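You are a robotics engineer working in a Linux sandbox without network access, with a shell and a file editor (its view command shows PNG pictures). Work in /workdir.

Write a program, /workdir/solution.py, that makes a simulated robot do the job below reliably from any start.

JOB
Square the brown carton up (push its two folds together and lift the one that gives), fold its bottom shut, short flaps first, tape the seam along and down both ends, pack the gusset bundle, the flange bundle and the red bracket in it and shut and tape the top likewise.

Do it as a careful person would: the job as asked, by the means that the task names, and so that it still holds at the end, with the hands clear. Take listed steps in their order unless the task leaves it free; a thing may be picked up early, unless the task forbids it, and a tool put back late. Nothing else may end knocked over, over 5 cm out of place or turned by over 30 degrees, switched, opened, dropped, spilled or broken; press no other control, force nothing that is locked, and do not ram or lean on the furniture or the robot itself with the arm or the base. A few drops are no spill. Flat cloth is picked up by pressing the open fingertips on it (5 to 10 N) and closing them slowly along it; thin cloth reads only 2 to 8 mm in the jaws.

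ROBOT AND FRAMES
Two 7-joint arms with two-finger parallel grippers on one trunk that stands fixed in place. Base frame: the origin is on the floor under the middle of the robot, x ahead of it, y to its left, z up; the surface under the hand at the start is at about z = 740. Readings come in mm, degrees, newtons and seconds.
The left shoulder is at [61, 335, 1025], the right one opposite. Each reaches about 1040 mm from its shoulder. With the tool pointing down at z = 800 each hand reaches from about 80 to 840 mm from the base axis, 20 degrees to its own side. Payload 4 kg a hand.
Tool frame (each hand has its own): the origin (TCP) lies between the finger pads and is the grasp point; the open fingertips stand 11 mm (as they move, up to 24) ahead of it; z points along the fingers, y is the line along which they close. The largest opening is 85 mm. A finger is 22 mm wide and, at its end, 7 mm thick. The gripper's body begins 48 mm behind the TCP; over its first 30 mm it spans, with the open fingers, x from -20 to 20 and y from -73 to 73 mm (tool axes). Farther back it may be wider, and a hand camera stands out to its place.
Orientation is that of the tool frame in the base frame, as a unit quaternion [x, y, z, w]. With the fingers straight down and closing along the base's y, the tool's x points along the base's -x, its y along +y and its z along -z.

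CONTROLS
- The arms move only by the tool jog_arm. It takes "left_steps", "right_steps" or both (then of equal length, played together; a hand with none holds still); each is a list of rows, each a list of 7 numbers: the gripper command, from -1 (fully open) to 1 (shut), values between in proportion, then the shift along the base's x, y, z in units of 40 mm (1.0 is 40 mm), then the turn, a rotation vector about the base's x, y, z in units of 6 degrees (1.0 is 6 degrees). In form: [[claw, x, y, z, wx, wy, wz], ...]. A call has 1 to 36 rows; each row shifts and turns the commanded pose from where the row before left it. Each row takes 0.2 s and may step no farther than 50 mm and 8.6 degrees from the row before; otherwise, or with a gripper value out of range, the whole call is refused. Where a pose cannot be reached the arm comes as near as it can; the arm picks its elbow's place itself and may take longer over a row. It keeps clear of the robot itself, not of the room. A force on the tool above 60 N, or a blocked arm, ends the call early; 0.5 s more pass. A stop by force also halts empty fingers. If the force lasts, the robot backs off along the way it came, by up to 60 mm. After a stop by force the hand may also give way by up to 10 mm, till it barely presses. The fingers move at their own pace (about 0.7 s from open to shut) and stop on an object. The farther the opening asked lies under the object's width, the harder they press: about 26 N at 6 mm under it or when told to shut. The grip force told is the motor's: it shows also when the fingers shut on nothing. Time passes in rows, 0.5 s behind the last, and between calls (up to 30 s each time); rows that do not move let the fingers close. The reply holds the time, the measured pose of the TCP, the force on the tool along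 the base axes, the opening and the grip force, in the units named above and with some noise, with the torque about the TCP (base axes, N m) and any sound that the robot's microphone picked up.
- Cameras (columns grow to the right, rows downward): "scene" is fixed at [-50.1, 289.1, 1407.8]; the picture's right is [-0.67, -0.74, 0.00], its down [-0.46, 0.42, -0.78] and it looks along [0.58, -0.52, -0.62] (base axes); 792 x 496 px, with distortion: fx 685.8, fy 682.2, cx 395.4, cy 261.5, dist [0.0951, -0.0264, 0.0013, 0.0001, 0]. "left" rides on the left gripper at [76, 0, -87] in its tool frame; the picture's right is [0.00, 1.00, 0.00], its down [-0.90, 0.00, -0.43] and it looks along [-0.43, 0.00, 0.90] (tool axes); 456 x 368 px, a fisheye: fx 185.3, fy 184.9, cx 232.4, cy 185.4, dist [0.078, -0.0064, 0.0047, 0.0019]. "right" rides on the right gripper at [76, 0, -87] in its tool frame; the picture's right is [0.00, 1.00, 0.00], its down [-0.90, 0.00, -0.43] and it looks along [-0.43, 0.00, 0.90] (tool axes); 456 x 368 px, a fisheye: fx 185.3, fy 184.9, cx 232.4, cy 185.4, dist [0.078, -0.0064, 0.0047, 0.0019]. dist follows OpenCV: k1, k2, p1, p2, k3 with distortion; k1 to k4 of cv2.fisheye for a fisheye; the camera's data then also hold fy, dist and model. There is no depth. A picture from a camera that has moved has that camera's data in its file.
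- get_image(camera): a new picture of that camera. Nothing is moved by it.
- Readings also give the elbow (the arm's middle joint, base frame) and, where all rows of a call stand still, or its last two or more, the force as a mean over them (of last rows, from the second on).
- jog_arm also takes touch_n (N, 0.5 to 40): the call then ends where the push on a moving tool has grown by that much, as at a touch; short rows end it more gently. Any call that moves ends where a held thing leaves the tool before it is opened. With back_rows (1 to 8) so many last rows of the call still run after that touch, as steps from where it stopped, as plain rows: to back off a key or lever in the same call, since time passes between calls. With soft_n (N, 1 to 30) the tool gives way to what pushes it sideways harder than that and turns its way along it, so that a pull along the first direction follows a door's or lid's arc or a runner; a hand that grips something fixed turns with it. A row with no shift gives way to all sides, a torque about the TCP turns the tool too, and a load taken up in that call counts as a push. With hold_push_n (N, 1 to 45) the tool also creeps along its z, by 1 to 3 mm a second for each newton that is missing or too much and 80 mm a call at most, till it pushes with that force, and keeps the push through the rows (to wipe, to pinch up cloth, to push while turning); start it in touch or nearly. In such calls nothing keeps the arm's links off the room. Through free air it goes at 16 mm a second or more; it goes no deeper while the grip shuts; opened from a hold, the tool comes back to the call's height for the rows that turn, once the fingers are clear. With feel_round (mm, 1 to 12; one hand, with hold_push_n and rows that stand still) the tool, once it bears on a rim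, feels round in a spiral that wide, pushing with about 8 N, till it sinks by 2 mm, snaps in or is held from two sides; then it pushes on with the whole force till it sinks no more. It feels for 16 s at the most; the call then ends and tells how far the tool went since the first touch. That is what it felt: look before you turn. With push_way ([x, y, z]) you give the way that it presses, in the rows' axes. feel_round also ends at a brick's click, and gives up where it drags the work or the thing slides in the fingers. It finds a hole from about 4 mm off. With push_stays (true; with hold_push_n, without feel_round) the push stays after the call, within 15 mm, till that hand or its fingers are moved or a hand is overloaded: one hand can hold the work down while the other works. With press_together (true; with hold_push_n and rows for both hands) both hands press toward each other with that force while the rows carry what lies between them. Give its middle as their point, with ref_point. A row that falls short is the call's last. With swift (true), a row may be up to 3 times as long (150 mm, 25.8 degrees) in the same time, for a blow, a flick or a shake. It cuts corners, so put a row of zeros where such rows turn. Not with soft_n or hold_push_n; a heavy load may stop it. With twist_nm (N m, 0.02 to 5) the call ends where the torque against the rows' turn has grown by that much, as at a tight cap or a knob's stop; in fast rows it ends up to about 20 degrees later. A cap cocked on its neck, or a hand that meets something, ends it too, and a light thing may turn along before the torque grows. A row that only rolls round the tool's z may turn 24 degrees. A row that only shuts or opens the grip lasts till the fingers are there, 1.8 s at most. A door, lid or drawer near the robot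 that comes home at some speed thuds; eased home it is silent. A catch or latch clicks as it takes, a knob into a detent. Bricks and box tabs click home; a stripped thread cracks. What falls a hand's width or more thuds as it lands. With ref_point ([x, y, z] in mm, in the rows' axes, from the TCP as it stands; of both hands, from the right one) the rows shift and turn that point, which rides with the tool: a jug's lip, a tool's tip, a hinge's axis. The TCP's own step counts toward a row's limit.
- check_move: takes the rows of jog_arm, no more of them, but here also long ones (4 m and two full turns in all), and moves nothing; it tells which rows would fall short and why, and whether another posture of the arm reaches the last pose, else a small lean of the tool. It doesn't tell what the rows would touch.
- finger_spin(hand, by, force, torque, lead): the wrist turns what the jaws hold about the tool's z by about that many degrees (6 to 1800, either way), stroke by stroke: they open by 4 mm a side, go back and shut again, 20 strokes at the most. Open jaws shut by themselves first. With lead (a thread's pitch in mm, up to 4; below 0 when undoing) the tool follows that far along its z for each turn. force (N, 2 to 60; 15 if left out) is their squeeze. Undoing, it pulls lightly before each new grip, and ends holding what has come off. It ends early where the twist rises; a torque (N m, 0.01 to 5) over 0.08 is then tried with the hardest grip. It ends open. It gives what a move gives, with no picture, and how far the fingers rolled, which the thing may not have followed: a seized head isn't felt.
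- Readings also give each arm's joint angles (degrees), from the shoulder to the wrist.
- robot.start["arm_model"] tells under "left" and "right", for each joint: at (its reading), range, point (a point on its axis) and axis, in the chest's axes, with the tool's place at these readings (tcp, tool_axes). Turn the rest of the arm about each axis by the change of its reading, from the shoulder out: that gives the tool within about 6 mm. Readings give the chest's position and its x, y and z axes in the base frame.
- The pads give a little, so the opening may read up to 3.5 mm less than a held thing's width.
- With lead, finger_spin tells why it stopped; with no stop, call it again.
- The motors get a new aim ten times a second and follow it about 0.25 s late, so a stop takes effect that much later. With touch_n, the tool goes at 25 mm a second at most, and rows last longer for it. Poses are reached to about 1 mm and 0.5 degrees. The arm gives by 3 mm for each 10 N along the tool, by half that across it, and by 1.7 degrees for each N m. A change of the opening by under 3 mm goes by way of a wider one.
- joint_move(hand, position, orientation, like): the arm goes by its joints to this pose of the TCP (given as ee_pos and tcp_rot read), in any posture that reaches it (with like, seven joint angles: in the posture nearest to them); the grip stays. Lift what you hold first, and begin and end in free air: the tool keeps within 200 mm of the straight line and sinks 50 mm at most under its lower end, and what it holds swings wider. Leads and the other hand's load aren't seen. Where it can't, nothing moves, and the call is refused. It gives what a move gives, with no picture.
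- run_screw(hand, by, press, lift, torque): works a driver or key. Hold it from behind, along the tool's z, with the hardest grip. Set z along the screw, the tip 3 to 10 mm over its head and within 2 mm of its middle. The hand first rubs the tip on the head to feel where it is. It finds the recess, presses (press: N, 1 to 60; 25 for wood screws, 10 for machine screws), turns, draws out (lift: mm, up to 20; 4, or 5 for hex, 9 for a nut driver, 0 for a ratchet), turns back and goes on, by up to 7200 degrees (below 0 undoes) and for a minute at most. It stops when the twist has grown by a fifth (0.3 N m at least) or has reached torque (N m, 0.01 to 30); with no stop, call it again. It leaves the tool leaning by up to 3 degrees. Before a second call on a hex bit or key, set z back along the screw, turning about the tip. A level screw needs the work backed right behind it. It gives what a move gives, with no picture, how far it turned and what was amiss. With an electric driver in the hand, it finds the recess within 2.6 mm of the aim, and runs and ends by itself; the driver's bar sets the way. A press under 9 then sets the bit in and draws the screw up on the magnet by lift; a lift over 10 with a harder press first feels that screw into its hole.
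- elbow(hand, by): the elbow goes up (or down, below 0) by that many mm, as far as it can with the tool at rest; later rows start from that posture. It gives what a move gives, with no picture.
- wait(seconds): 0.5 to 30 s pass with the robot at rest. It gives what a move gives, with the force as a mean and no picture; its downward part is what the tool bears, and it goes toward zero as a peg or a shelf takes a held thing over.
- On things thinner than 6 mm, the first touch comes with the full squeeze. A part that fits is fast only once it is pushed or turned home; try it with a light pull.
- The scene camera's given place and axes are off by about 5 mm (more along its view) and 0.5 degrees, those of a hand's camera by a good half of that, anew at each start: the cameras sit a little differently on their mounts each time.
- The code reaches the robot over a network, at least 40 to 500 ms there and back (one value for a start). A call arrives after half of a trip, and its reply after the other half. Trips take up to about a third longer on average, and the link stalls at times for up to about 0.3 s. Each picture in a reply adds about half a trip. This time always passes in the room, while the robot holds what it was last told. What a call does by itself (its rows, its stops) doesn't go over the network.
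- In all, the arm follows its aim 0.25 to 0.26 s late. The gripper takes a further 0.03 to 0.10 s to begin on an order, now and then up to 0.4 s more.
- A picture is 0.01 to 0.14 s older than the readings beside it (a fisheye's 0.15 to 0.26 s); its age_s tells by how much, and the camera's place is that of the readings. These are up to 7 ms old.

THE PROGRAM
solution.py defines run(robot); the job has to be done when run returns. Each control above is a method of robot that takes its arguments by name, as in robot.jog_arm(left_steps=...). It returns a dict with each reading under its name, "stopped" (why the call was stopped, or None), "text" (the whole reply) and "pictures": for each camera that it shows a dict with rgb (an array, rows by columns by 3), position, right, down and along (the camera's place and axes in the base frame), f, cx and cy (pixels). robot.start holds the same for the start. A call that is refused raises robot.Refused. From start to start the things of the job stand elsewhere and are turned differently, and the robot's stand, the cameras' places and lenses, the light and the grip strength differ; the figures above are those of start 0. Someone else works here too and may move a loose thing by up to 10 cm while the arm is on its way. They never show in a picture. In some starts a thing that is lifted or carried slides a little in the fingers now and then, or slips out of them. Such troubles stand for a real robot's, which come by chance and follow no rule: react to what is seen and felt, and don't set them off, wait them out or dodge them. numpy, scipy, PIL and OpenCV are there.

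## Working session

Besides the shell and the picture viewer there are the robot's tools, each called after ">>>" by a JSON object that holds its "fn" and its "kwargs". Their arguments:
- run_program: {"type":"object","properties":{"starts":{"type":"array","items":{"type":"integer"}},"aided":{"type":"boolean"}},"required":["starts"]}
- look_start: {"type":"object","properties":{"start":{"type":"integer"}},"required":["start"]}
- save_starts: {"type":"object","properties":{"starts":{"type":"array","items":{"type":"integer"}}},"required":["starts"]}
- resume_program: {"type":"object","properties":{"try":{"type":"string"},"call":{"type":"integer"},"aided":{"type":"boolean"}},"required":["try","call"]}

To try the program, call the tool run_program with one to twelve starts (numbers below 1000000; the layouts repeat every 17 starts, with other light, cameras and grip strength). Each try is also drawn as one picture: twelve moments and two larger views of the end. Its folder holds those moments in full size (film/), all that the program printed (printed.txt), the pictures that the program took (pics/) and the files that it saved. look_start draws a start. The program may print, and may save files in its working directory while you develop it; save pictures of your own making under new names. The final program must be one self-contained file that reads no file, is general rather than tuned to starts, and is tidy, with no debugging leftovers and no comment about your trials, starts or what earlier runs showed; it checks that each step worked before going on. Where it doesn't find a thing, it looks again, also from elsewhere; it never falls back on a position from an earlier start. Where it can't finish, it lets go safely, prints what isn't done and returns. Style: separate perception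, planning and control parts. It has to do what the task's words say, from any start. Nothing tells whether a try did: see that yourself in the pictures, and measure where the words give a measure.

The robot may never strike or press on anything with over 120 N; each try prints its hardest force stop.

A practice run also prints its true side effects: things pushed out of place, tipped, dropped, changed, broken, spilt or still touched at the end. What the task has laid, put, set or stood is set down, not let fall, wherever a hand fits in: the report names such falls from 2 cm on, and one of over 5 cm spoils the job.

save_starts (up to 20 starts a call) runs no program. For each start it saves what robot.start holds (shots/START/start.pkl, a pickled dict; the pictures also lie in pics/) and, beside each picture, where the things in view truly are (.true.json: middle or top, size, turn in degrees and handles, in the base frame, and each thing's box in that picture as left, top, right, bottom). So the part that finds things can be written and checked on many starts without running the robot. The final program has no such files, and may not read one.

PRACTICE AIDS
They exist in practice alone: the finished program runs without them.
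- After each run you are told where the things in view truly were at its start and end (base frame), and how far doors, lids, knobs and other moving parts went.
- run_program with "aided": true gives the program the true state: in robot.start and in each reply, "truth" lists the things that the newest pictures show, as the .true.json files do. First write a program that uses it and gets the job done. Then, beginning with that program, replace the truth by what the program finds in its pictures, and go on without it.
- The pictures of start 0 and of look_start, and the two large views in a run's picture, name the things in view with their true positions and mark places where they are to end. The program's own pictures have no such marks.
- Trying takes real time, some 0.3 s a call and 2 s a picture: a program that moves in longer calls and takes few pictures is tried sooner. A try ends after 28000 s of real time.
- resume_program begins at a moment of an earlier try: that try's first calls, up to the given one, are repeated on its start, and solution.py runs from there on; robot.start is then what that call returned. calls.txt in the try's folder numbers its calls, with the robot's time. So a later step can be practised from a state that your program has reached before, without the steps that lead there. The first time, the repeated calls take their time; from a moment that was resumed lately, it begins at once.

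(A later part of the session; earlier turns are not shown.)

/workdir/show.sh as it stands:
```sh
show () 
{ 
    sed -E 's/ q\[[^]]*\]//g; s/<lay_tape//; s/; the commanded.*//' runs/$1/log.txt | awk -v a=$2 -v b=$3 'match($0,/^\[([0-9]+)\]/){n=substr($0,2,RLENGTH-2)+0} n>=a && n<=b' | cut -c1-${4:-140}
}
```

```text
truly, at the end (base frame, mm): brown carton middle [475.0, -281.0, 790.0], turned -141.0 degrees; brown carton right top flap middle [369.0, -267.0, 834.0], turned to 90.0 degrees (shut 90.0, open 0.0); brown carton left top flap middle [484.0, -175.0, 834.0], turned to 90.0 degrees (shut 90.0, open 0.0); brown carton back top flap middle [402.0, -191.0, 838.0], turned to 90.3 degrees (shut 90.0, open 0.0); brown carton front top flap middle [451.0, -251.0, 838.0], turned to 90.3 degrees (shut 90.0, open 0.0); brown carton right wall middle [339.0, -291.0, 790.0], turned to 89.9 degrees (shut 90.0, open 0.0); brown carton left wall middle [513.0, -151.0, 790.0], turned to 89.9 degrees (shut 90.0, open 0.0); brown carton back wall middle [378.0, -161.0, 790.0], turned to 90.1 degrees (shut 90.0, open 0.0); brown carton back bottom flap middle [402.0, -191.0, 742.0], turned to 90.0 degrees (shut 90.0, open 0.0); carton leaflet middle [857.0, -141.0, 873.0], turned -90.0 degrees; green goods tray middle [563.0, 174.0, 745.0], turned 133.0 degrees; red tape gun middle [514.0, -534.0, 769.0], turned -28.0 degrees
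truly, parts that move: brown carton back top flap turns from 90 (shut) to 0 (open) degrees: 0 at the start, 0 to 90.4 on the way, 90.3 at the end; brown carton back wall turns from 90 (shut) to 0 (open) degrees: 178 at the start, 45 to 178 on the way, 90.1 at the end; brown carton back bottom flap turns from 90 (shut) to 0 (open) degrees: 0 at the start, 0 to 90.8 on the way, 90 at the end; brown carton front top flap turns from 90 (shut) to 0 (open) degrees: 0 at the start, -2.3 to 90.4 on the way, 90.3 at the end; brown carton left top flap turns from 90 (shut) to 0 (open) degrees: 0 at the start, 0 to 143.1 on the way, 90 at the end; brown carton left wall turns from 90 (shut) to 0 (open) degrees: 2 at the start, 2 to 135 on the way, 89.9 at the end; brown carton front bottom flap turns from 90 (shut) to 0 (open) degrees: 0 at the start, 0 to 90.8 on the way, 90 at the end; brown carton left bottom flap turns from 90 (shut) to 0 (open) degrees: 0 at the start, 0 to 159.6 on the way, 89.7 at the end
The carton is packed, shut and taped.

start 54: the program ran to its end; ended at 1006 s after 386 calls; force stops 0; side effects: none; picture: runs/060_start54/film.png
truly, at the start (base frame, mm): brown carton middle [408.0, -134.0, 742.0], turned -112.0 degrees; gusset bundle middle [585.0, 104.0, 754.0], turned 91.0 degrees; brown carton inside top [369.0, -118.0, 818.0], turned -112.0 degrees; flange bundle middle [490.0, 102.0, 757.0], turned 91.0 degrees; red bracket middle [395.0, 100.0, 763.0], turned 91.0 degrees; brown carton back top flap middle [433.0, -305.0, 751.0], turned to 0.0 degrees (shut 90.0, open 0.0); brown carton front top flap middle [488.0, -166.0, 742.0], turned to 0.0 degrees (shut 90.0, open 0.0); brown carton back wall middle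 [352.0, -273.0, 751.0], turned to 178.0 degrees (shut 90.0, open 0.0); carton leaflet middle [699.0, -201.0, 873.0], turned -88.0 degrees; brown carton left top flap middle [498.0, -132.0, 748.0], turned to 0.0 degrees (shut 90.0, open 0.0); green goods tray middle [490.0, 102.0, 745.0], turned 91.0 degrees; brown carton left wall middle [421.0, -101.0, 748.0], turned to 2.0 degrees (shut 90.0, open 0.0); brown carton back bottom flap middle [272.0, -241.0, 751.0], turned to 0.0 degrees (shut 90.0, open 0.0); brown carton right bottom flap middle [263.0, -275.0, 744.0], turned to -0.0 degrees (shut 90.0, open 0.0); brown carton front bottom flap middle [328.0, -102.0, 742.0], turned to 0.0 degrees (shut 90.0, open 0.0); brown carton left bottom flap middle [344.0, -71.0, 748.0], turned to 0.0 degrees (shut 90.0, open 0.0)
truly, at the end (base frame, mm): brown carton middle [474.0, -281.0, 790.0], turned -141.0 degrees; brown carton right top flap middle [369.0, -268.0, 834.0], turned to 90.0 degrees (shut 90.0, open 0.0); brown carton left top flap middle [483.0, -175.0, 834.0], turned to 90.0 degrees (shut 90.0, open 0.0); brown carton back top flap middle [401.0, -191.0, 838.0], turned to 90.3 degrees (shut 90.0, open 0.0); brown carton front top flap middle [450.0, -252.0, 838.0], turned to 90.3 degrees (shut 90.0, open 0.0); brown carton right wall middle [339.0, -292.0, 790.0], turned to 90.1 degrees (shut 90.0, open 0.0); brown carton left wall middle [512.0, -151.0, 790.0], turned to 90.1 degrees (shut 90.0, open 0.0); brown carton back wall middle [377.0, -162.0, 790.0], turned to 89.9 degrees (shut 90.0, open 0.0); carton leaflet middle [699.0, -201.0, 873.0], turned -88.0 degrees; green goods tray middle [490.0, 102.0, 745.0], turned 91.0 degrees; red tape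 gun middle [461.0, -513.0, 769.0], turned -5.0 degrees
truly, parts that move: brown carton back top flap turns from 90 (shut) to 0 (open) degrees: 0 at the start, -0.5 to 90.3 on the way, 90.3 at the end; brown carton front top flap turns from 90 (shut) to 0 (open) degrees: 0 at the start, -1.6 to 90.4 on the way, 90.3 at the end; brown carton back wall turns from 90 (shut) to 0 (open) degrees: 178 at the start, 45 to 178 on the way, 89.9 at the end; brown carton left top flap turns from 90 (shut) to 0 (open) degrees: 0 at the start, 0 to 144.8 on the way, 90 at the end; brown carton left wall turns from 90 (shut) to 0 (open) degrees: 2 at the start, 2 to 135 on the way, 90.1 at the end; brown carton back bottom flap turns from 90 (shut) to 0 (open) degrees: 0 at the start, 0 to 90.7 on the way, 90 at the end; brown carton right bottom flap turns from 90 (shut) to 0 (open) degrees: -0 at the start, -0 to 160.5 on the way, 89.7 at the end; brown carton front bottom flap turns from 90 (shut) to 0 (open) degrees: 0 at the start, 0 to 90.8 on the way, 90 at the end
The carton is packed, shut and taped.

start 55: the program ran to its end; ended at 997 s after 365 calls; force stops 0; side effects: none; picture: runs/060_start55/film.png
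truly, at the start (base frame, mm): brown carton middle [424.0, -170.0, 742.0], turned -66.0 degrees; gusset bundle middle [382.0, 123.0, 754.0], turned -60.0 degrees; brown carton inside top [386.0, -187.0, 818.0], turned -66.0 degrees; flange bundle middle [464.0, 171.0, 757.0], turned -60.0 degrees; red bracket middle [547.0, 218.0, 763.0], turned -60.0 degrees; green goods tray middle [464.0, 171.0, 745.0], turned -60.0 degrees; brown carton back top flap middle [564.0, -272.0, 751.0], turned to 0.0 degrees (shut 90.0, open 0.0); brown carton back wall middle [485.0, -307.0, 751.0], turned to 178.0 degrees (shut 90.0, open 0.0); brown carton front top flap middle [503.0, -135.0, 742.0], turned to 0.0 degrees (shut 90.0, open 0.0); brown carton left top flap middle [486.0, -105.0, 748.0], turned to 0.0 degrees (shut 90.0, open 0.0); brown carton left wall middle [410.0, -138.0, 748.0], turned to 2.0 degrees (shut 90.0, open 0.0); brown carton right top flap middle [574.0, -306.0, 744.0], turned to -0.0 degrees (shut 90.0, open 0.0); brown carton right wall middle [499.0, -339.0, 744.0], turned to 2.0 degrees (shut 90.0, open 0.0); brown carton back bottom flap middle [406.0, -342.0, 751.0], turned to 0.0 degrees (shut 90.0, open 0.0); brown carton front bottom flap middle [345.0, -205.0, 742.0], turned to 0.0 degrees (shut 90.0, open 0.0); brown carton left bottom flap middle [335.0, -171.0, 748.0], turned to 0.0 degrees (shut 90.0, open 0.0)
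truly, at the end (base frame, mm): brown carton middle [476.0, -280.0, 790.0], turned -141.0 degrees; brown carton right top flap middle [369.0, -267.0, 834.0], turned to 90.0 degrees (shut 90.0, open 0.0); brown carton left top flap middle [484.0, -175.0, 834.0], turned to 90.0 degrees (shut 90.0, open 0.0); brown carton back top flap middle [401.0, -192.0, 838.0], turned to 90.3 degrees (shut 90.0, open 0.0); brown carton front top flap middle [452.0, -250.0, 838.0], turned to 90.3 degrees (shut 90.0, open 0.0); brown carton right wall middle [340.0, -291.0, 790.0], turned to 88.7 degrees (shut 90.0, open 0.0); brown carton left wall middle [513.0, -151.0, 790.0], turned to 88.7 degrees (shut 90.0, open 0.0); brown carton back wall middle [377.0, -162.0, 790.0], turned to 91.3 degrees (shut 90.0, open 0.0); carton leaflet middle [800.0, -234.0, 873.0], turned -96.0 degrees; red tape gun middle [457.0, -547.0, 769.0], turned 0.0 degrees; green goods tray middle [464.0, 171.0, 745.0], turned -60.0 degrees
truly, parts that move: brown carton back top flap turns from 90 (shut) to 0 (open) degrees: 0 at the start, -0.8 to 90.3 on the way, 90.3 at the end; brown carton back wall turns from 90 (shut) to 0 (open) degrees: 178 at the start, 45 to 178 on the way, 91.3 at the end; brown carton front top flap turns from 90 (shut) to 0 (open) degrees: 0 at the start, -2.5 to 90.3 on the way, 90.3 at the end; brown carton left top flap turns from 90 (shut) to 0 (open) degrees: 0 at the start, 0 to 143.5 on the way, 90 at the end; brown carton left wall turns from 90 (shut) to 0 (open) degrees: 2 at the start, 2 to 135 on the way, 88.7 at the end; brown carton right top flap turns from 90 (shut) to 0 (open) degrees: -0 at the start, -0 to 145.2 on the way, 90 at the end; brown carton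 right wall turns from 90 (shut) to 0 (open) degrees: 2 at the start, 2 to 135 on the way, 88.7 at the end; brown carton back bottom flap turns from 90 (shut) to 0 (open) degrees: 0 at the start, 0 to 90.6 on the way, 90 at the end
The carton is packed, shut and taped.

start 56: the program ran to its end; ended at 1173 s after 431 calls; force stops 0; side effects: none; picture: runs/060_start56/film.png
truly, at the start (base frame, mm): brown carton middle [491.0, -170.0, 742.0], turned -108.0 degrees; gusset bundle middle [555.0, 228.0, 754.0], turned 137.0 degrees; brown carton inside top [451.0, -157.0, 818.0], turned -108.0 degrees; flange bundle middle [491.0, 158.0, 757.0], turned 137.0 degrees; red bracket middle [427.0, 88.0, 763.0], turned 137.0 degrees; green goods tray middle [491.0, 158.0, 745.0], turned 137.0 degrees; brown carton left wall middle [502.0, -137.0, 748.0], turned to 2.0 degrees (shut 90.0, open 0.0); brown carton back wall middle [443.0, -312.0, 751.0], turned to 178.0 degrees (shut 90.0, open 0.0); brown carton front top flap middle [573.0, -197.0, 742.0], turned to 0.0 degrees (shut 90.0, open 0.0); brown carton left top flap middle [580.0, -163.0, 748.0], turned to 0.0 degrees (shut 90.0, open 0.0); brown carton back top flap middle [525.0, -339.0, 751.0], turned to 0.0 degrees (shut 90.0, open 0.0); brown carton front bottom flap middle [409.0, -142.0, 742.0], turned to 0.0 degrees (shut 90.0, open 0.0); brown carton left bottom flap middle [424.0, -110.0, 748.0], turned to 0.0 degrees (shut 90.0, open 0.0); brown carton back bottom flap middle [361.0, -285.0, 751.0], turned to 0.0 degrees (shut 90.0, open 0.0); brown carton right wall middle [432.0, -346.0, 744.0], turned to 2.0 degrees (shut 90.0, open 0.0); brown carton right top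 flap middle [510.0, -371.0, 744.0], turned to -0.0 degrees (shut 90.0, open 0.0)
truly, at the end (base frame, mm): brown carton middle [474.0, -279.0, 790.0], turned -142.0 degrees; brown carton left top flap middle [485.0, -176.0, 834.0], turned to 90.0 degrees (shut 90.0, open 0.0); brown carton right top flap middle [367.0, -264.0, 834.0], turned to 90.0 degrees (shut 90.0, open 0.0); brown carton back top flap middle [400.0, -191.0, 838.0], turned to 90.3 degrees (shut 90.0, open 0.0); brown carton front top flap middle [451.0, -249.0, 838.0], turned to 90.3 degrees (shut 90.0, open 0.0); brown carton left wall middle [514.0, -152.0, 790.0], turned to 88.2 degrees (shut 90.0, open 0.0); brown carton right wall middle [337.0, -288.0, 790.0], turned to 88.2 degrees (shut 90.0, open 0.0); brown carton back wall middle [377.0, -160.0, 790.0], turned to 91.8 degrees (shut 90.0, open 0.0); red tape gun middle [455.0, -499.0, 769.0], turned -14.0 degrees; carton leaflet middle [801.0, -264.0, 873.0], turned -85.0 degrees; green goods tray middle [491.0, 158.0, 745.0], turned 137.0 degrees
truly, parts that move: brown carton left wall turns from 90 (shut) to 0 (open) degrees: 2 at the start, 2 to 135 on the way, 88.2 at the end; brown carton back wall turns from 90 (shut) to 0 (open) degrees: 178 at the start, 45 to 178 on the way, 91.8 at the end; brown carton front top flap turns from 90 (shut) to 0 (open) degrees: 0 at the start, -4.3 to 90.3 on the way, 90.3 at the end; brown carton left top flap turns from 90 (shut) to 0 (open) degrees: 0 at the start, 0 to 144.7 on the way, 90 at the end; brown carton back top flap turns from 90 (shut) to 0 (open) degrees: 0 at the start, -0.2 to 90.3 on the way, 90.3 at the end; brown carton front bottom flap turns from 90 (shut)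 to 0 (open) degrees: 0 at the start, 0 to 90.5 on the way, 90 at the end; brown carton left bottom flap turns from 90 (shut) to 0 (open) degrees: 0 at the start, 0 to 156.6 on the way, 89.7 at the end; brown carton back bottom flap turns from 90 (shut) to 0 (open) degrees: 0 at the start, 0 to 90.5 on the way, 90 at the end
Trying to tape the bottom: the tape gun has slipped out of the hand.
Not yet done: tape the bottom.
Trying to tape the bottom: the left hand cannot get to where it is needed.
Not yet done: tape the bottom.
The carton is packed, shut and taped.

start 57: the program ran to its end; ended at 990 s after 374 calls; force stops 0; side effects: none; picture: runs/060_start57/film.png
truly, at the start (base frame, mm): brown carton middle [416.0, -200.0, 742.0], turned -99.0 degrees; gusset bundle middle [538.0, 181.0, 754.0], turned 147.0 degrees; brown carton inside top [374.0, -194.0, 818.0], turned -99.0 degrees; flange bundle middle [485.0, 102.0, 757.0], turned 147.0 degrees; red bracket middle [433.0, 22.0, 763.0], turned 147.0 degrees; green goods tray middle [485.0, 102.0, 745.0], turned 147.0 degrees; brown carton back top flap middle [479.0, -361.0, 751.0], turned to 0.0 degrees (shut 90.0, open 0.0); brown carton back wall middle [394.0, -348.0, 751.0], turned to 178.0 degrees (shut 90.0, open 0.0); brown carton front top flap middle [501.0, -213.0, 742.0], turned to 0.0 degrees (shut 90.0, open 0.0); brown carton left top flap middle [503.0, -178.0, 748.0], turned to 0.0 degrees (shut 90.0, open 0.0); brown carton left wall middle [421.0, -165.0, 748.0], turned to 2.0 degrees (shut 90.0, open 0.0); brown carton right top flap middle [470.0, -395.0, 744.0], turned to -0.0 degrees (shut 90.0, open 0.0); brown carton right wall middle [388.0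, -383.0, 744.0], turned to 2.0 degrees (shut 90.0, open 0.0); brown carton back bottom flap middle [308.0, -335.0, 751.0], turned to 0.0 degrees (shut 90.0, open 0.0); brown carton front bottom flap middle [331.0, -187.0, 742.0], turned to 0.0 degrees (shut 90.0, open 0.0); brown carton left bottom flap middle [340.0, -153.0, 748.0], turned to 0.0 degrees (shut 90.0, open 0.0)
truly, at the end (base frame, mm): brown carton middle [476.0, -279.0, 790.0], turned -140.0 degrees; brown carton right top flap middle [370.0, -267.0, 834.0], turned to 90.0 degrees (shut 90.0, open 0.0); brown carton left top flap middle [483.0, -173.0, 834.0], turned to 90.0 degrees (shut 90.0, open 0.0); brown carton back top flap middle [402.0, -190.0, 838.0], turned to 90.3 degrees (shut 90.0, open 0.0); brown carton front top flap middle [451.0, -250.0, 838.0], turned to 90.3 degrees (shut 90.0, open 0.0); brown carton right wall middle [340.0, -291.0, 790.0], turned to 89.9 degrees (shut 90.0, open 0.0); brown carton left wall middle [513.0, -148.0, 790.0], turned to 89.9 degrees (shut 90.0, open 0.0); brown carton back wall middle [377.0, -161.0, 790.0], turned to 90.1 degrees (shut 90.0, open 0.0); green goods tray middle [485.0, 102.0, 745.0], turned 147.0 degrees; carton leaflet middle [796.0, -260.0, 873.0], turned -89.0 degrees; red tape gun middle [474.0, -567.0, 769.0], turned -23.0 degrees
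truly, parts that move: brown carton back top flap turns from 90 (shut) to 0 (open) degrees: 0 at the start, -0.3 to 90.4 on the way, 90.3 at the end; brown carton back wall turns from 90 (shut) to 0 (open) degrees: 178 at the start, 45 to 178 on the way, 90.1 at the end; brown carton front top flap turns from 90 (shut) to 0 (open) degrees: 0 at the start, -3 to 90.4 on the way, 90.3 at the end; brown carton left top flap turns from 90 (shut) to 0 (open) degrees: 0 at the start, 0 to 144.7 on the way, 90 at the end; brown carton left wall turns from 90 (shut) to 0 (open) degrees: 2 at the start, 2 to 135 on the way, 89.9 at the end; brown carton right top flap turns from 90 (shut) to 0 (open) degrees: -0 at the start, -0 to 142.4 on the way, 90 at the end; brown carton right wall turns from 90 (shut) to 0 (open) degrees: 2 at the start, 2 to 135 on the way, 89.9 at the end; brown carton back bottom flap turns from 90 (shut) to 0 (open) degrees: 0 at the start, 0 to 90.8 on the way, 90 at the end
The carton is packed, shut and taped.

start 58: the program ran to its end; ended at 1008 s after 375 calls; force stops 0; side effects: none; picture: runs/060_start58/film.png
truly, at the start (base frame, mm): brown carton middle [493.0, -79.0, 742.0], turned -66.0 degrees; gusset bundle middle [507.0, 215.0, 754.0], turned -106.0 degrees; brown carton inside top [455.0, -97.0, 818.0], turned -66.0 degrees; flange bundle middle [599.0, 189.0, 757.0], turned -106.0 degrees; red bracket middle [690.0, 164.0, 763.0], turned -106.0 degrees; green goods tray middle [599.0, 189.0, 745.0], turned -106.0 degrees; brown carton left bottom flap middle [404.0, -81.0, 748.0], turned to 0.0 degrees (shut 90.0, open 0.0); brown carton front bottom flap middle [415.0, -115.0, 742.0], turned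 to 0.0 degrees (shut 90.0, open 0.0); brown carton back bottom flap middle [477.0, -251.0, 751.0], turned to 0.0 degrees (shut 90.0, open 0.0); brown carton left wall middle [479.0, -47.0, 748.0], turned to 2.0 degrees (shut 90.0, open 0.0); brown carton back wall middle [556.0, -216.0, 751.0], turned to 178.0 degrees (shut 90.0, open 0.0); brown carton right bottom flap middle [495.0, -282.0, 744.0], turned to -0.0 degrees (shut 90.0, open 0.0); brown carton right wall middle [570.0, -248.0, 744.0], turned to 2.0 degrees (shut 90.0, open 0.0); brown carton left top flap middle [554.0, -13.0, 748.0], turned to 0.0 degrees (shut 90.0, open 0.0); brown carton front top flap middle [572.0, -43.0, 742.0], turned to 0.0 degrees (shut 90.0, open 0.0); brown carton back top flap middle [634.0, -180.0, 751.0], turned to 0.0 degrees (shut 90.0, open 0.0)
truly, at the end (base frame, mm): brown carton middle [475.0, -282.0, 790.0], turned -141.0 degrees; brown carton right top flap middle [369.0, -269.0, 834.0], turned to 90.0 degrees (shut 90.0, open 0.0); brown carton left top flap middle [484.0, -176.0, 834.0], turned to 90.0 degrees (shut 90.0, open 0.0); brown carton back top flap middle [402.0, -193.0, 838.0], turned to 90.3 degrees (shut 90.0, open 0.0); brown carton front top flap middle [451.0, -253.0, 838.0], turned to 90.3 degrees (shut 90.0, open 0.0); brown carton right wall middle [339.0, -293.0, 790.0], turned to 89.9 degrees (shut 90.0, open 0.0); brown carton left wall middle [513.0, -152.0, 790.0], turned to 89.9 degrees (shut 90.0, open 0.0); brown carton back wall middle [378.0, -163.0, 790.0], turned to 90.1 degrees (shut 90.0, open 0.0); red tape gun middle [559.0, -515.0, 769.0], turned 21.0 degrees
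truly, parts that move: brown carton left bottom flap turns from 90 (shut) to 0 (open) degrees: 0 at the start, 0 to 156.4 on the way, 89.7 at the end; brown carton front bottom flap turns from 90 (shut) to 0 (open) degrees: 0 at the start, 0 to 90.7 on the way, 90 at the end; brown carton back bottom flap turns from 90 (shut) to 0 (open) degrees: 0 at the start, 0 to 90.7 on the way, 90 at the end; brown carton left wall turns from 90 (shut) to 0 (open) degrees: 2 at the start, 2 to 135 on the way, 89.9 at the end; brown carton back wall turns from 90 (shut) to 0 (open) degrees: 178 at the start, 45 to 178 on the way, 90.1 at the end; brown carton right bottom flap turns from 90 (shut) to 0 (open) degrees: -0 at the start, -0 to 156.9 on the way, 89.7 at the end; brown carton right wall turns from 90 (shut) to 0 (open) degrees: 2 at the start, 2 to 135 on the way, 89.9 at the end; brown carton left top flap turns from 90 (shut) to 0 (open) degrees: 0 at the start, 0 to 140.6 on the way, 90 at the end
The carton is packed, shut and taped.

start 59: the program ran to its end; ended at 1004 s after 371 calls; force stops 0; side effects: none; picture: runs/060_start59/film.png
truly, at the start (base frame, mm): brown carton middle [501.0, -230.0, 742.0], turned -95.0 degrees; gusset bundle middle [507.0, 219.0, 754.0], turned -172.0 degrees; brown carton inside top [459.0, -226.0, 818.0], turned -95.0 degrees; flange bundle middle [521.0, 125.0, 757.0], turned -172.0 degrees; red bracket middle [534.0, 31.0, 763.0], turned -172.0 degrees; brown carton back top flap middle [574.0, -386.0, 751.0], turned to 0.0 degrees (shut 90.0, open 0.0); brown carton back wall middle [488.0, -379.0, 751.0], turned to 178.0 degrees (shut 90.0, open 0.0); green goods tray middle [521.0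, 125.0, 745.0], turned -172.0 degrees; brown carton front top flap middle [587.0, -237.0, 742.0], turned to 0.0 degrees (shut 90.0, open 0.0); brown carton left top flap middle [586.0, -202.0, 748.0], turned to 0.0 degrees (shut 90.0, open 0.0); brown carton left wall middle [504.0, -195.0, 748.0], turned to 2.0 degrees (shut 90.0, open 0.0); brown carton back bottom flap middle [402.0, -371.0, 751.0], turned to 0.0 degrees (shut 90.0, open 0.0); brown carton front bottom flap middle [415.0, -222.0, 742.0], turned to 0.0 degrees (shut 90.0, open 0.0); brown carton left bottom flap middle [422.0, -187.0, 748.0], turned to 0.0 degrees (shut 90.0, open 0.0); carton leaflet middle [806.0, -333.0, 873.0], turned -85.0 degrees; red tape gun middle [498.0, -612.0, 769.0], turned 10.0 degrees
truly, at the end (base frame, mm): brown carton middle [475.0, -281.0, 790.0], turned -141.0 degrees; brown carton right top flap middle [369.0, -268.0, 834.0], turned to 90.0 degrees (shut 90.0, open 0.0); brown carton left top flap middle [483.0, -175.0, 834.0], turned to 90.0 degrees (shut 90.0, open 0.0); brown carton back top flap middle [402.0, -192.0, 838.0], turned to 90.3 degrees (shut 90.0, open 0.0); brown carton front top flap middle [451.0, -252.0, 838.0], turned to 90.3 degrees (shut 90.0, open 0.0); brown carton right wall middle [339.0, -292.0, 790.0], turned to 89.9 degrees (shut 90.0, open 0.0); brown carton left wall middle [513.0, -151.0, 790.0], turned to 89.9 degrees (shut 90.0, open 0.0); brown carton back wall middle [378.0, -162.0, 790.0], turned to 90.1 degrees (shut 90.0, open 0.0); green goods tray middle [521.0, 125.0, 745.0], turned -172.0 degrees; carton leaflet middle [806.0, -333.0, 873.0], turned -85.0 degrees
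truly, parts that move: brown carton back top flap turns from 90 (shut) to 0 (open) degrees: 0 at the start, -0.3 to 90.3 on the way, 90.3 at the end; brown carton back wall turns from 90 (shut) to 0 (open) degrees: 178 at the start, 45 to 178 on the way, 90.1 at the end; brown carton front top flap turns from 90 (shut) to 0 (open) degrees: 0 at the start, -5.1 to 90.3 on the way, 90.3 at the end; brown carton left top flap turns from 90 (shut) to 0 (open) degrees: 0 at the start, 0 to 143.3 on the way, 90 at the end; brown carton left wall turns from 90 (shut) to 0 (open) degrees: 2 at the start, 2 to 135 on the way, 89.9 at the end; brown carton back bottom flap turns from 90 (shut) to 0 (open) degrees: 0 at the start, 0 to 90.7 on the way, 90 at the end; brown carton front bottom flap turns from 90 (shut) to 0 (open) degrees: 0 at the start, 0 to 90.7 on the way, 90 at the end; brown carton left bottom flap turns from 90 (shut) to 0 (open) degrees: 0 at the start, 0 to 157 on the way, 89.7 at the end
The carton is packed, shut and taped.

start 60: the program ran to its end; ended at 1162 s after 378 calls; force stops 0; side effects: none; picture: runs/060_start60/film.png
truly, at the start (base frame, mm): gusset bundle middle [365.0, 288.0, 754.0], turned -141.0 degrees; brown carton inside top [395.0, -109.0, 818.0], turned -110.0 degrees; flange bundle middle [424.0, 215.0, 757.0], turned -141.0 degrees; red bracket middle [484.0, 141.0, 763.0], turned -141.0 degrees; brown carton back top flap middle [466.0, -293.0, 751.0], turned to 0.0 degrees (shut 90.0, open 0.0); brown carton front top flap middle [516.0, -152.0, 742.0], turned to 0.0 degrees (shut 90.0, open 0.0); brown carton left top flap middle [524.0, -118.0, 748.0], turned to 0.0 degrees (shut 90.0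, open 0.0); brown carton back wall middle [384.0, -264.0, 751.0], turned to 178.0 degrees (shut 90.0, open 0.0); brown carton right top flap middle [450.0, -325.0, 744.0], turned to -0.0 degrees (shut 90.0, open 0.0); brown carton left wall middle [446.0, -90.0, 748.0], turned to 2.0 degrees (shut 90.0, open 0.0); brown carton right wall middle [372.0, -297.0, 744.0], turned to 2.0 degrees (shut 90.0, open 0.0); brown carton back bottom flap middle [303.0, -235.0, 751.0], turned to 0.0 degrees (shut 90.0, open 0.0); brown carton front bottom flap middle [353.0, -94.0, 742.0], turned to 0.0 degrees (shut 90.0, open 0.0); brown carton left bottom flap middle [369.0, -62.0, 748.0], turned to 0.0 degrees (shut 90.0, open 0.0); green goods tray middle [424.0, 215.0, 745.0], turned -141.0 degrees; brown carton right bottom flap middle [295.0, -270.0, 744.0], turned to -0.0 degrees (shut 90.0, open 0.0)
truly, at the end (base frame, mm): brown carton middle [475.0, -280.0, 790.0], turned -141.0 degrees; brown carton right top flap middle [369.0, -267.0, 834.0], turned to 90.0 degrees (shut 90.0, open 0.0); brown carton left top flap middle [484.0, -174.0, 834.0], turned to 90.0 degrees (shut 90.0, open 0.0); brown carton back top flap middle [402.0, -190.0, 838.0], turned to 90.3 degrees (shut 90.0, open 0.0); brown carton front top flap middle [451.0, -250.0, 838.0], turned to 90.3 degrees (shut 90.0, open 0.0); brown carton right wall middle [340.0, -291.0, 790.0], turned to 89.9 degrees (shut 90.0, open 0.0); brown carton left wall middle [513.0, -149.0, 790.0], turned to 89.9 degrees (shut 90.0, open 0.0); brown carton back wall middle [378.0, -161.0, 790.0], turned to 90.1 degrees (shut 90.0, open 0.0); carton leaflet middle [797.0, -21.0, 873.0], turned -84.0 degrees; red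 tape gun middle [521.0, -489.0, 769.0], turned -19.0 degrees
truly, parts that move: brown carton back top flap turns from 90 (shut) to 0 (open) degrees: 0 at the start, -0.6 to 90.3 on the way, 90.3 at the end; brown carton front top flap turns from 90 (shut) to 0 (open) degrees: 0 at the start, -2.9 to 90.3 on the way, 90.3 at the end; brown carton left top flap turns from 90 (shut) to 0 (open) degrees: 0 at the start, 0 to 143.6 on the way, 90 at the end; brown carton back wall turns from 90 (shut) to 0 (open) degrees: 178 at the start, 45 to 178 on the way, 90.1 at the end; brown carton right top flap turns from 90 (shut) to 0 (open) degrees: -0 at the start, -0 to 142.2 on the way, 90 at the end; brown carton left wall turns from 90 (shut) to 0 (open) degrees: 2 at the start, 2 to 135 on the way, 89.9 at the end; brown carton right wall turns from 90 (shut) to 0 (open) degrees: 2 at the start, 2 to 135 on the way, 89.9 at the end; brown carton back bottom flap turns from 90 (shut) to 0 (open) degrees: 0 at the start, 0 to 90.7 on the way, 90 at the end
The carton is packed, shut and taped.

start 61: the program ran to its end; ended at 1025 s after 377 calls; force stops 0; side effects: none; picture: runs/060_start61/film.png
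truly, at the start (base frame, mm): brown carton middle [458.0, -94.0, 742.0], turned -76.0 degrees; gusset bundle middle [661.0, 127.0, 754.0], turned 86.0 degrees; brown carton inside top [417.0, -104.0, 818.0], turned -76.0 degrees; flange bundle middle [567.0, 133.0, 757.0], turned 86.0 degrees; red bracket middle [472.0, 140.0, 763.0], turned 86.0 degrees; green goods tray middle [567.0, 133.0, 745.0], turned 86.0 degrees; brown carton back wall middle [494.0, -240.0, 751.0], turned to 178.0 degrees (shut 90.0, open 0.0); brown carton back bottom flap middle [410.0, -260.0, 751.0], turned to 0.0 degrees (shut 90.0, open 0.0); brown carton back top flap middle [578.0, -219.0, 751.0], turned to 0.0 degrees (shut 90.0, open 0.0); red tape gun middle [450.0, -487.0, 769.0], turned 13.0 degrees; brown carton front bottom flap middle [374.0, -115.0, 742.0], turned to 0.0 degrees (shut 90.0, open 0.0); brown carton left top flap middle [530.0, -40.0, 748.0], turned to 0.0 degrees (shut 90.0, open 0.0); carton leaflet middle [754.0, -243.0, 873.0], turned -85.0 degrees; brown carton left wall middle [450.0, -60.0, 748.0], turned to 2.0 degrees (shut 90.0, open 0.0); brown carton front top flap middle [542.0, -73.0, 742.0], turned to 0.0 degrees (shut 90.0, open 0.0); brown carton left bottom flap middle [369.0, -80.0, 748.0], turned to 0.0 degrees (shut 90.0, open 0.0)
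truly, at the end (base frame, mm): brown carton middle [475.0, -280.0, 790.0], turned -141.0 degrees; brown carton left top flap middle [484.0, -174.0, 834.0], turned to 90.0 degrees (shut 90.0, open 0.0); brown carton right top flap middle [369.0, -266.0, 834.0], turned to 90.0 degrees (shut 90.0, open 0.0); brown carton back top flap middle [402.0, -190.0, 838.0], turned to 90.3 degrees (shut 90.0, open 0.0); brown carton front top flap middle [451.0, -250.0, 838.0], turned to 90.3 degrees (shut 90.0, open 0.0); brown carton right wall middle [339.0, -290.0, 790.0], turned to 89.7 degrees (shut 90.0, open 0.0); brown carton left wall middle [513.0, -150.0, 790.0], turned to 89.7 degrees (shut 90.0, open 0.0); brown carton back wall middle [378.0, -160.0, 790.0], turned to 90.3 degrees (shut 90.0, open 0.0); carton leaflet middle [754.0, -243.0, 873.0], turned -85.0 degrees; red tape gun middle [442.0, -489.0, 769.0], turned 13.0 degrees; green goods tray middle [567.0, 133.0, 745.0], turned 86.0 degrees
truly, parts that move: brown carton back wall turns from 90 (shut) to 0 (open) degrees: 178 at the start, 45 to 178 on the way, 90.3 at the end; brown carton back bottom flap turns from 90 (shut) to 0 (open) degrees: 0 at the start, 0 to 90.8 on the way, 90 at the end; brown carton back top flap turns from 90 (shut) to 0 (open) degrees: 0 at the start, -0.6 to 90.4 on the way, 90.3 at the end; brown carton front bottom flap turns from 90 (shut) to 0 (open) degrees: 0 at the start, 0 to 90.8 on the way, 90 at the end; brown carton left top flap turns from 90 (shut) to 0 (open) degrees: 0 at the start, 0 to 142.9 on the way, 90 at the end; brown carton left wall turns from 90 (shut) to 0 (open) degrees: 2 at the start, 2 to 135 on the way, 89.7 at the end; brown carton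 front top flap turns from 90 (shut) to 0 (open) degrees: 0 at the start, -3.7 to 90.4 on the way, 90.3 at the end; brown carton left bottom flap turns from 90 (shut) to 0 (open) degrees: 0 at the start, 0 to 159.2 on the way, 89.7 at the end
The carton is packed, shut and taped.

start 62: the program ran to its end; ended at 132 s after 49 calls; force stops 0; side effects: none; picture: runs/060_start62/film.png
truly, at the start (base frame, mm): brown carton middle [533.0, -165.0, 742.0], turned -83.0 degrees; gusset bundle middle [536.0, 22.0, 754.0], turned -3.0 degrees; brown carton inside top [491.0, -170.0, 818.0], turned -83.0 degrees; flange bundle middle [541.0, 117.0, 757.0], turned -3.0 degrees; red bracket middle [545.0, 212.0, 763.0], turned -3.0 degrees; green goods tray middle [541.0, 117.0, 745.0], turned -3.0 degrees; brown carton back bottom flap middle [465.0, -324.0, 751.0], turned to 0.0 degrees (shut 90.0, open 0.0); brown carton back wall middle [550.0, -314.0, 751.0], turned to 178.0 degrees (shut 90.0, open 0.0); brown carton front bottom flap middle [447.0, -175.0, 742.0], turned to 0.0 degrees (shut 90.0, open 0.0); brown carton right bottom flap middle [472.0, -359.0, 744.0], turned to -0.0 degrees (shut 90.0, open 0.0); brown carton left bottom flap middle [447.0, -140.0, 748.0], turned to 0.0 degrees (shut 90.0, open 0.0); brown carton right wall middle [554.0, -349.0, 744.0], turned to 2.0 degrees (shut 90.0, open 0.0); brown carton left wall middle [529.0, -131.0, 748.0], turned to 2.0 degrees (shut 90.0, open 0.0); brown carton back top flap middle [636.0, -304.0, 751.0], turned to -0.0 degrees (shut 90.0, open 0.0); brown carton right top flap middle [636.0, -340.0, 744.0], turned to -0.0 degrees (shut 90.0, open 0.0); brown carton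 front top flap middle [619.0, -155.0, 742.0], turned to 0.0 degrees (shut 90.0, open 0.0)
truly, at the end (base frame, mm): brown carton middle [533.0, -165.0, 742.0], turned -83.0 degrees; gusset bundle middle [536.0, 22.0, 754.0], turned -3.0 degrees; brown carton inside top [491.0, -170.0, 818.0], turned -83.0 degrees; flange bundle middle [541.0, 117.0, 757.0], turned -3.0 degrees; red bracket middle [545.0, 212.0, 763.0], turned -3.0 degrees; brown carton left bottom flap middle [447.0, -140.0, 748.0], turned to 0.0 degrees (shut 90.0, open 0.0); brown carton left wall middle [529.0, -131.0, 748.0], turned to 2.0 degrees (shut 90.0, open 0.0); brown carton front bottom flap middle [447.0, -175.0, 742.0], turned to 0.0 degrees (shut 90.0, open 0.0); brown carton left top flap middle [611.0, -121.0, 748.0], turned to 0.0 degrees (shut 90.0, open 0.0); brown carton back wall middle [550.0, -314.0, 751.0], turned to 178.0 degrees (shut 90.0, open 0.0); brown carton back bottom flap middle [465.0, -324.0, 751.0], turned to 0.0 degrees (shut 90.0, open 0.0); brown carton front top flap middle [619.0, -155.0, 742.0], turned to 0.0 degrees (shut 90.0, open 0.0); green goods tray middle [541.0, 117.0, 745.0], turned -3.0 degrees; brown carton back top flap middle [636.0, -304.0, 751.0], turned to -0.0 degrees (shut 90.0, open 0.0); brown carton right bottom flap middle [472.0, -359.0, 744.0], turned to -0.0 degrees (shut 90.0, open 0.0); brown carton right wall middle [554.0, -349.0, 744.0], turned to 2.0 degrees (shut 90.0, open 0.0)
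truly, parts that move: brown carton back bottom flap turns from 90 (shut) to 0 (open) degrees: 0 at the start, 0 to 0 on the way, 0 at the end; brown carton back wall turns from 90 (shut) to 0 (open) degrees: 178 at the start, 178 to 178 on the way, 178 at the end; brown carton front bottom flap turns from 90 (shut) to 0 (open) degrees: 0 at the start, 0 to 0 on the way, 0 at the end; brown carton right bottom flap turns from 90 (shut) to 0 (open) degrees: -0 at the start, -0 to -0 on the way, -0 at the end; brown carton left bottom flap turns from 90 (shut) to 0 (open) degrees: 0 at the start, 0 to 0 on the way, 0 at the end; brown carton right wall turns from 90 (shut) to 0 (open) degrees: 2 at the start, 2 to 2 on the way, 2 at the end; brown carton left wall turns from 90 (shut) to 0 (open) degrees: 2 at the start, 2 to 2 on the way, 2 at the end; brown carton back top flap turns from 90 (shut) to 0 (open) degrees: -0 at the start, -0 to -0 on the way, -0 at the end
Trying to square the carton up: something is in the way of the fingers.
Not yet done: square the carton up.
Trying to square the carton up: something is in the way of the fingers.
Not yet done: square the carton up.
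Trying to square the carton up: something is in the way of the fingers.
Not yet done: square the carton up.
Trying to square the carton up: something is in the way of the fingers.
Not yet done: square the carton up.
Trying to square the carton up: something is in the way of the fingers.
Not yet done: square the carton up.
Not done: square the carton up, stand it bottom up, fold the short bottom flaps, fold the long bottom flaps, tape the bottom, put the tape gun back after the bottom, turn it over, pack the gusset bundle, pack the flange bundle, pack the red bracket, fold the short top flaps, fold the long top flaps, tape the top, put the tape gun back after the top.
```

```bash
awk 'NR%6==1' /tmp/mon.txt
```

```text
21:50:00 363 3621 0.19 0.09 0.08 4/132 8595 1
21:53:01 609 3374 0.23 0.16 0.11 2/144 8747 9
21:56:01 1092 2892 0.57 0.39 0.20 1/176 8855 25
21:59:01 1069 2915 0.67 0.51 0.28 3/171 8907 23
22:02:01 1033 2950 0.62 0.61 0.36 4/172 8963 21
22:05:01 1004 2980 0.50 0.67 0.44 1/176 9013 21
22:08:01 1014 2970 0.40 0.48 0.40 2/178 9058 21
22:11:02 1035 2949 0.54 0.54 0.44 3/176 9101 21
22:14:02 963 3020 0.75 0.64 0.50 1/171 9153 19
22:17:02 986 2998 0.35 0.51 0.47 1/174 9198 19
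22:20:02 963 3021 0.38 0.46 0.45 2/173 9240 19
22:23:02 980 3004 0.22 0.35 0.41 2/172 9282 19
22:26:02 606 3378 0.29 0.39 0.42 2/144 9362 9
22:29:02 412 3572 0.23 0.29 0.37 1/131 9434 3
```

```bash
cd /workdir; . show.sh; show 060_start52 0 24 200; show 060_start62 0 20 200; echo; show 060_start51 120 160 170
```

```text
mount {'left': array([ 1.1, -0.1, -3.4]), 'right': array([ 4.9, -1.1, -3.7])}
=== step 0 square the carton up from call 0
[1] search<look_for_carton 2s | l [375 -9 1073] F[-0.4 -0.5 -0.8] g85/0 | r [515 -372 1076] F[0. -0.5 0. ] g85/0 
[2] search<look_for_carton joint_move 10s | r [397 -211 1075] F[0.7 0.2 0.3] g85/0 
[3] search<look_for_carton 16s | l [400 145 1074] F[0. -0.1 -0.8] g85/0 | r [397 -211 1075] F[0.6 -0.2 -0.4] g85/0 
   @4 carton [[0.88]] [ 366 -202  740] -96.6 [2 0 0 0] 
[5] reach_carton<square joint_move 24s | l [382 -66 1075] F[-0.3 0. 0. ] g85/0 
[6] reach_carton<square 29s | l [382 -65 1075] F[0. -0.2 0.1] g30/0 | r [334 -488 1075] F[0.6 0. 0.1] g30/0 
[7] reach_carton<square 31s | l [382 -65 866] F[0.5 0.2 -0.5] g30/0 | r [334 -487 865] F[-0.1 -0.6 0.5] g30/0 
   @9 carton [[0.94]] [ 366 -202  740] -96.7 [2 0 0 0]  ERR [-3  0  0] 0.3 [2 0 0]
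[10] reach_carton<square 35s | l [382 -66 865] F[-0.1 0.2 0.4] g30/0 | r [332 -488 865] F[-0.3 0.6 0.6] g30/0 
[11] square 40s | l [381 -73 774] F[0.6 1. 1.1] g30/0 | r [332 -481 771] F[1. 0.6 -0.4] g30/0 !! stopped in row 7 (left hand): the force on the tool changed by as much as was asked
PRINT Trying to square the carton up: something is in the way of the fingers.
[12] 42s | l [381 -74 1074] F[-0.3 -0.2 -0.5] g30/0 | r [334 -481 1075] F[1.2 0.2 0.4] g30/0 
[13] search<look_for_carton joint_move 46s | r [354 -207 1075] F[-0.1 0.6 0.1] g30/0 
[14] search<look_for_carton 49s | l [400 144 1076] F[1.2 0.5 0.1] g30/0 | r [354 -207 1075] F[0.3 -0.7 0.3] g85/0 
   @15 carton [[0.86, 0.76]] [ 365 -202  740] -96.5 [2 0 0 0]  ERR [-3  0  0] 0.5 [2 0 0]
PRINT Not yet done: square the carton up.
=== step 0 square the carton up from call 15
[16] reach_carton<square 58s | l [381 -67 1074] F[0.7 -0.6 0.1] g30/0 | r [332 -486 1074] F[0.5 -0.3 -0.4] g30/0 
[17] reach_carton<square 60s | l [380 -67 865] F[0.1 -0.4 -0.5] g30/0 | r [332 -487 865] F[0.1 -0.8 -0.6] g30/0 
   @19 carton [[0.93]] [ 366 -202  740] -96.7 [2 0 0 0]  ERR [-3  0  0] 0.3 [2 0 0]
[20] reach_carton<square 64s | l [381 -67 865] F[-0.5 0.4 0.4] g30/0 | r [332 -487 865] F[-0.1 -0.3 -0.2] g30/0 
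[21] square 69s | l [382 -73 774] F[-0.9 -0.6 0.3] g30/0 | r [331 -481 770] F[-0.1 -0.1 0.6] g30/0 !! stopped in row 7 (left hand): the force on the tool changed by as much as was asked
PRINT Trying to square the carton up: something is in the way of the fingers.
[22] 71s | l [382 -73 1073] F[0.5 -0.1 -0.8] g30/0 | r [331 -479 1075] F[0.1 0.3 -0.5] g30/0 
[23] search<look_for_carton joint_move 75s | r [353 -207 1075] F[0.8 -0.1 1. ] g30/0 
[24] search<look_for_carton 78s | l [399 145 1074] F[0.1 -0.7 0.2] g30/0 | r [353 -207 1075] F[-0.3 0.7 0.8] g85/0 
   @25 carton [[0.87, 0.77]] [ 365 -202  740] -96.4 [2 0 0 0]  ERR [-3  0  0] 0.6 [2 0 0]
PRINT Not yet done: square the carton up.
=== step 0 square the carton up from call 25
mount {'left': array([ 2.1, -0.5, -8.2]), 'right': array([ 1.1, -0.9, -5.7])}
=== step 0 square the carton up from call 0
[1] search<look_for_carton 2s | l [511 185 1074] F[0.2 -0.2 -0.2] g85/0 | r [478 -259 1075] F[-0.4 -0.5 0.2] g85/0 
[2] search<look_for_carton 8s | l [400 145 1075] F[-1.1 0.9 -0.2] g85/0 | r [399 -212 1076] F[-0.2 -0.3 0.4] g85/0 
   @3 carton [[0.87]] [ 534 -162  740] -83.3 [2 0 0 0]  ERR [-3  1  0] -0.3 [2 0 0]
[4] reach_carton<square 13s | l [511 -20 1075] F[-0.2 0.7 0.3] g30/0 | r [569 -448 1075] F[-1. 0. 0.3] g30/0 
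[5] reach_carton<square 16s | l [520 -28 866] F[0.8 0.1 -0.2] g30/0 | r [570 -451 864] F[-0.6 -0.3 0.5] g30/0 
[6] reach_carton<square 17s | l [520 -28 866] F[0.3 0.5 0.1] g30/0 | r [567 -446 865] F[0.1 -0.5 -1.1] g30/0 
   @8 carton [[0.95]] [ 532 -164  740] -83.2 [2 0 0 0]  ERR [-1 -1  0] -0.2 [2 0 0]
[9] reach_carton<square 21s | l [518 -29 866] F[0.3 -0.3 0. ] g30/0 | r [565 -446 866] F[-0.3 -0.1 0.9] g30/0 
[10] square 26s | l [518 -34 774] F[-0.1 1.3 0.9] g30/0 | r [564 -439 769] F[0. -0.4 0. ] g30/0 !! stopped in row 7 (left hand): the force on the tool changed by as much as was asked
PRINT Trying to square the carton up: something is in the way of the fingers.
[11] 28s | l [509 -28 1075] F[0.1 -0.2 -0.5] g30/0 | r [566 -439 1074] F[0.1 -0.4 -0.9] g30/0 
[12] search<look_for_carton 32s | l [399 146 1075] F[-0.6 -0.2 -0.1] g30/0 | r [489 -179 1076] F[0.2 -0.2 0.7] g85/0 
   @13 carton [[0.88, 0.7]] [ 534 -163  740] -83.3 [2 0 0 0]  ERR [-2  1  0] -0.3 [2 0 0]
PRINT Not yet done: square the carton up.
=== step 0 square the carton up from call 13
[14] reach_carton<square 39s | l [509 -21 1074] F[0.5 -0.3 -0.1] g30/0 | r [567 -447 1076] F[-0.5 1.1 -0.3] g30/0 
[15] reach_carton<square 42s | l [518 -24 864] F[0. 0.2 -0.4] g30/0 | r [568 -446 866] F[0. 0.8 -0.4] g30/0 
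   @17 carton [[0.95]] [ 532 -164  740] -83.3 [2 0 0 0]  ERR [-1 -1  0] -0.3 [2 0 0]
[18] reach_carton<square 46s | l [517 -26 864] F[0. -0.3 -0.3] g30/0 | r [566 -448 865] F[0.7 -0.1 0.2] g30/0 
[19] square 50s | l [516 -34 775] F[-0.6 1.1 0.7] g30/0 | r [566 -441 772] F[-0.4 0.1 -0.7] g30/0 !! stopped in row 7 (left hand): the force on the tool changed by as much as was asked
PRINT Trying to square the carton up: something is in the way of the fingers.
[20] 52s | l [509 -26 1077] F[-0.2 -0.6 -0.1] g30/0 | r [566 -440 1074] F[0.3 0.7 -1.2] g30/0 

[120] press 378s | r [393 -255 1125] F[0.4 -0.6 5.6] g22/35 !! heard: rip, rip
[121] press 383s | r [325 -307 1124] F[0.6 0.4 4.1] g22/34 !! heard: rip, rip
[122] lay_tape 391s | r [216 -391 1050] F[0.4 0.2 -4.8] g22/34 
[123] lay_tape 393s | l [430 -214 967] F[-0.6 0.1 0.2] g85/0 
[124] hold_shut 395s | l [429 -212 931] F[0.3 0.9 0.3] g85/0 
[125] hold_shut 397s | l [430 -213 928] F[0.5 -0.3 7.8] g86/1 
[126] hold_shut 398s | l [430 -214 928] F[-0.1 0.9 20.6] g86/1 
[127] lay_tape 403s | r [183 -418 1002] F[-0.5 -0.2 -3.9] g22/35 
[128] press 405s | r [195 -408 1004] F[-4.9 -3.3 -2.9] g22/35 !! heard: rip
[129] press 407s | r [196 -408 989] F[-3.5 -3.1 -2.5] g22/34 !! heard: rip
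[130] press 410s | r [196 -407 957] F[-3.3 -2.2 -2.8] g22/35 !! heard: rip
[131] press 415s | r [236 -377 1015] F[-3.2 -2.2 -3.5] g22/35 
[132] press 418s | r [245 -370 1024] F[-3.2 -2.4 -3.6] g22/34 
[133] press 420s | r [254 -363 1031] F[-2.9 -2.5 -4.3] g22/35 !! heard: snap
[134] lay_tape 424s | r [218 -390 1021] F[-0.2 1. -4.5] g22/34 
[135] leave_top 426s | l [429 -213 966] F[-0.2 0.2 -0.5] g85/0 
[136] leave_top 428s | l [350 -110 995] F[-0.1 0.4 -0.9] g85/0 
[137] lay_tape 432s | l [400 146 1076] F[0.5 0. -0.3] g85/0 
[138] lay_tape 436s | r [312 -509 1092] F[0.1 0.8 -4.7] g22/35 
[139] put_gun_down<tape 439s | r [497 -658 1032] F[0.8 1.1 0.3] g0/28 !! heard: thud / stopped in row 15 (right hand): the held thing left the tool
[140] put_gun_down<tape 441s | r [533 -690 1020] F[-0.3 -0.3 -0.1] g0/28 
[141] put_gun_down<tape 444s | r [533 -690 1020] F[-0.7 -0.5 0.1] g45/0 
[142] search<look_for_carton 445s | r [535 -689 1074] F[-0.2 0.3 0.4] g45/0 
[143] search<look_for_carton joint_move 449s | r [384 -236 1075] F[0. 0.9 0.5] g45/0 
[144] search<look_for_carton 451s | l [400 145 1075] F[1.1 1.2 0.4] g85/0 | r [384 -236 1075] F[-0.5 -0.1 -0.3] g85/0 
   @145 carton [[0.88]] [ 432 -208  864] -145.4 [89 90 90  1]  ERR [-4 -1  0] -0.4 [90 96 91]
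   @146 tape [27 23 17  9  5  6 12  4  4  5 11  0  0  0  0  0  0]
[147] reach_carton<is_taped joint_move 461s | r [317 -292 1075] F[-0.2 0.4 -0.5] g85/0 
[148] reach_carton<is_taped 463s | l [510 -94 1077] F[-0.8 0. -1.2] g85/0 | r [316 -292 1075] F[-0.2 0.8 0. ] g85/0 
[149] reach_carton<is_taped 465s | l [546 -125 1034] F[-0.5 -0.4 0.1] g85/0 | r [316 -295 1035] F[-1.5 0. 0.3] g85/0 
   @151 carton [[0.88]] [ 429 -210  864] -144.3 [91 90 90  1]  ERR [ 0 -1  0] 0.7 [90 96 91]
[152] reach_carton<is_taped 469s | l [542 -124 1033] F[0.3 -0.2 0. ] g85/0 | r [315 -299 1035] F[0.1 0.1 -0.2] g85/0 
   @154 tape [10 17 32 32 32 33 33 33 32 30 29 24 22 23 29 28 27]
=== step 5 put the tape gun back after the bottom from call 154
[155] search<look_for_gun 471s | l [509 -95 1074] F[-0.1 -0.6 1. ] g85/0 | r [317 -297 1077] F[-0.2 -0.7 -0.4] g85/0 
[156] search<look_for_gun 475s | l [400 146 1074] F[0.4 0.7 -0.3] g85/0 | r [463 -629 1076] F[-1. 0.1 0.2] g85/0 
   @157 gun [[]] None  TRUE [ 433 -361  767] 10.0 tilt 176
[158] search<look_for_gun 478s | l [400 146 1074] F[-0.1 0.1 1. ] g85/0 | r [426 -509 1072] F[0.3 -0.5 0.3] g85/0 
   @159 gun [[]] None  TRUE [ 433 -361  767] 10.0 tilt 176
[160] search<look_for_gun joint_move 483s | r [436 -754 1075] F[0.6 0.6 -0.7] g85/0 
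```

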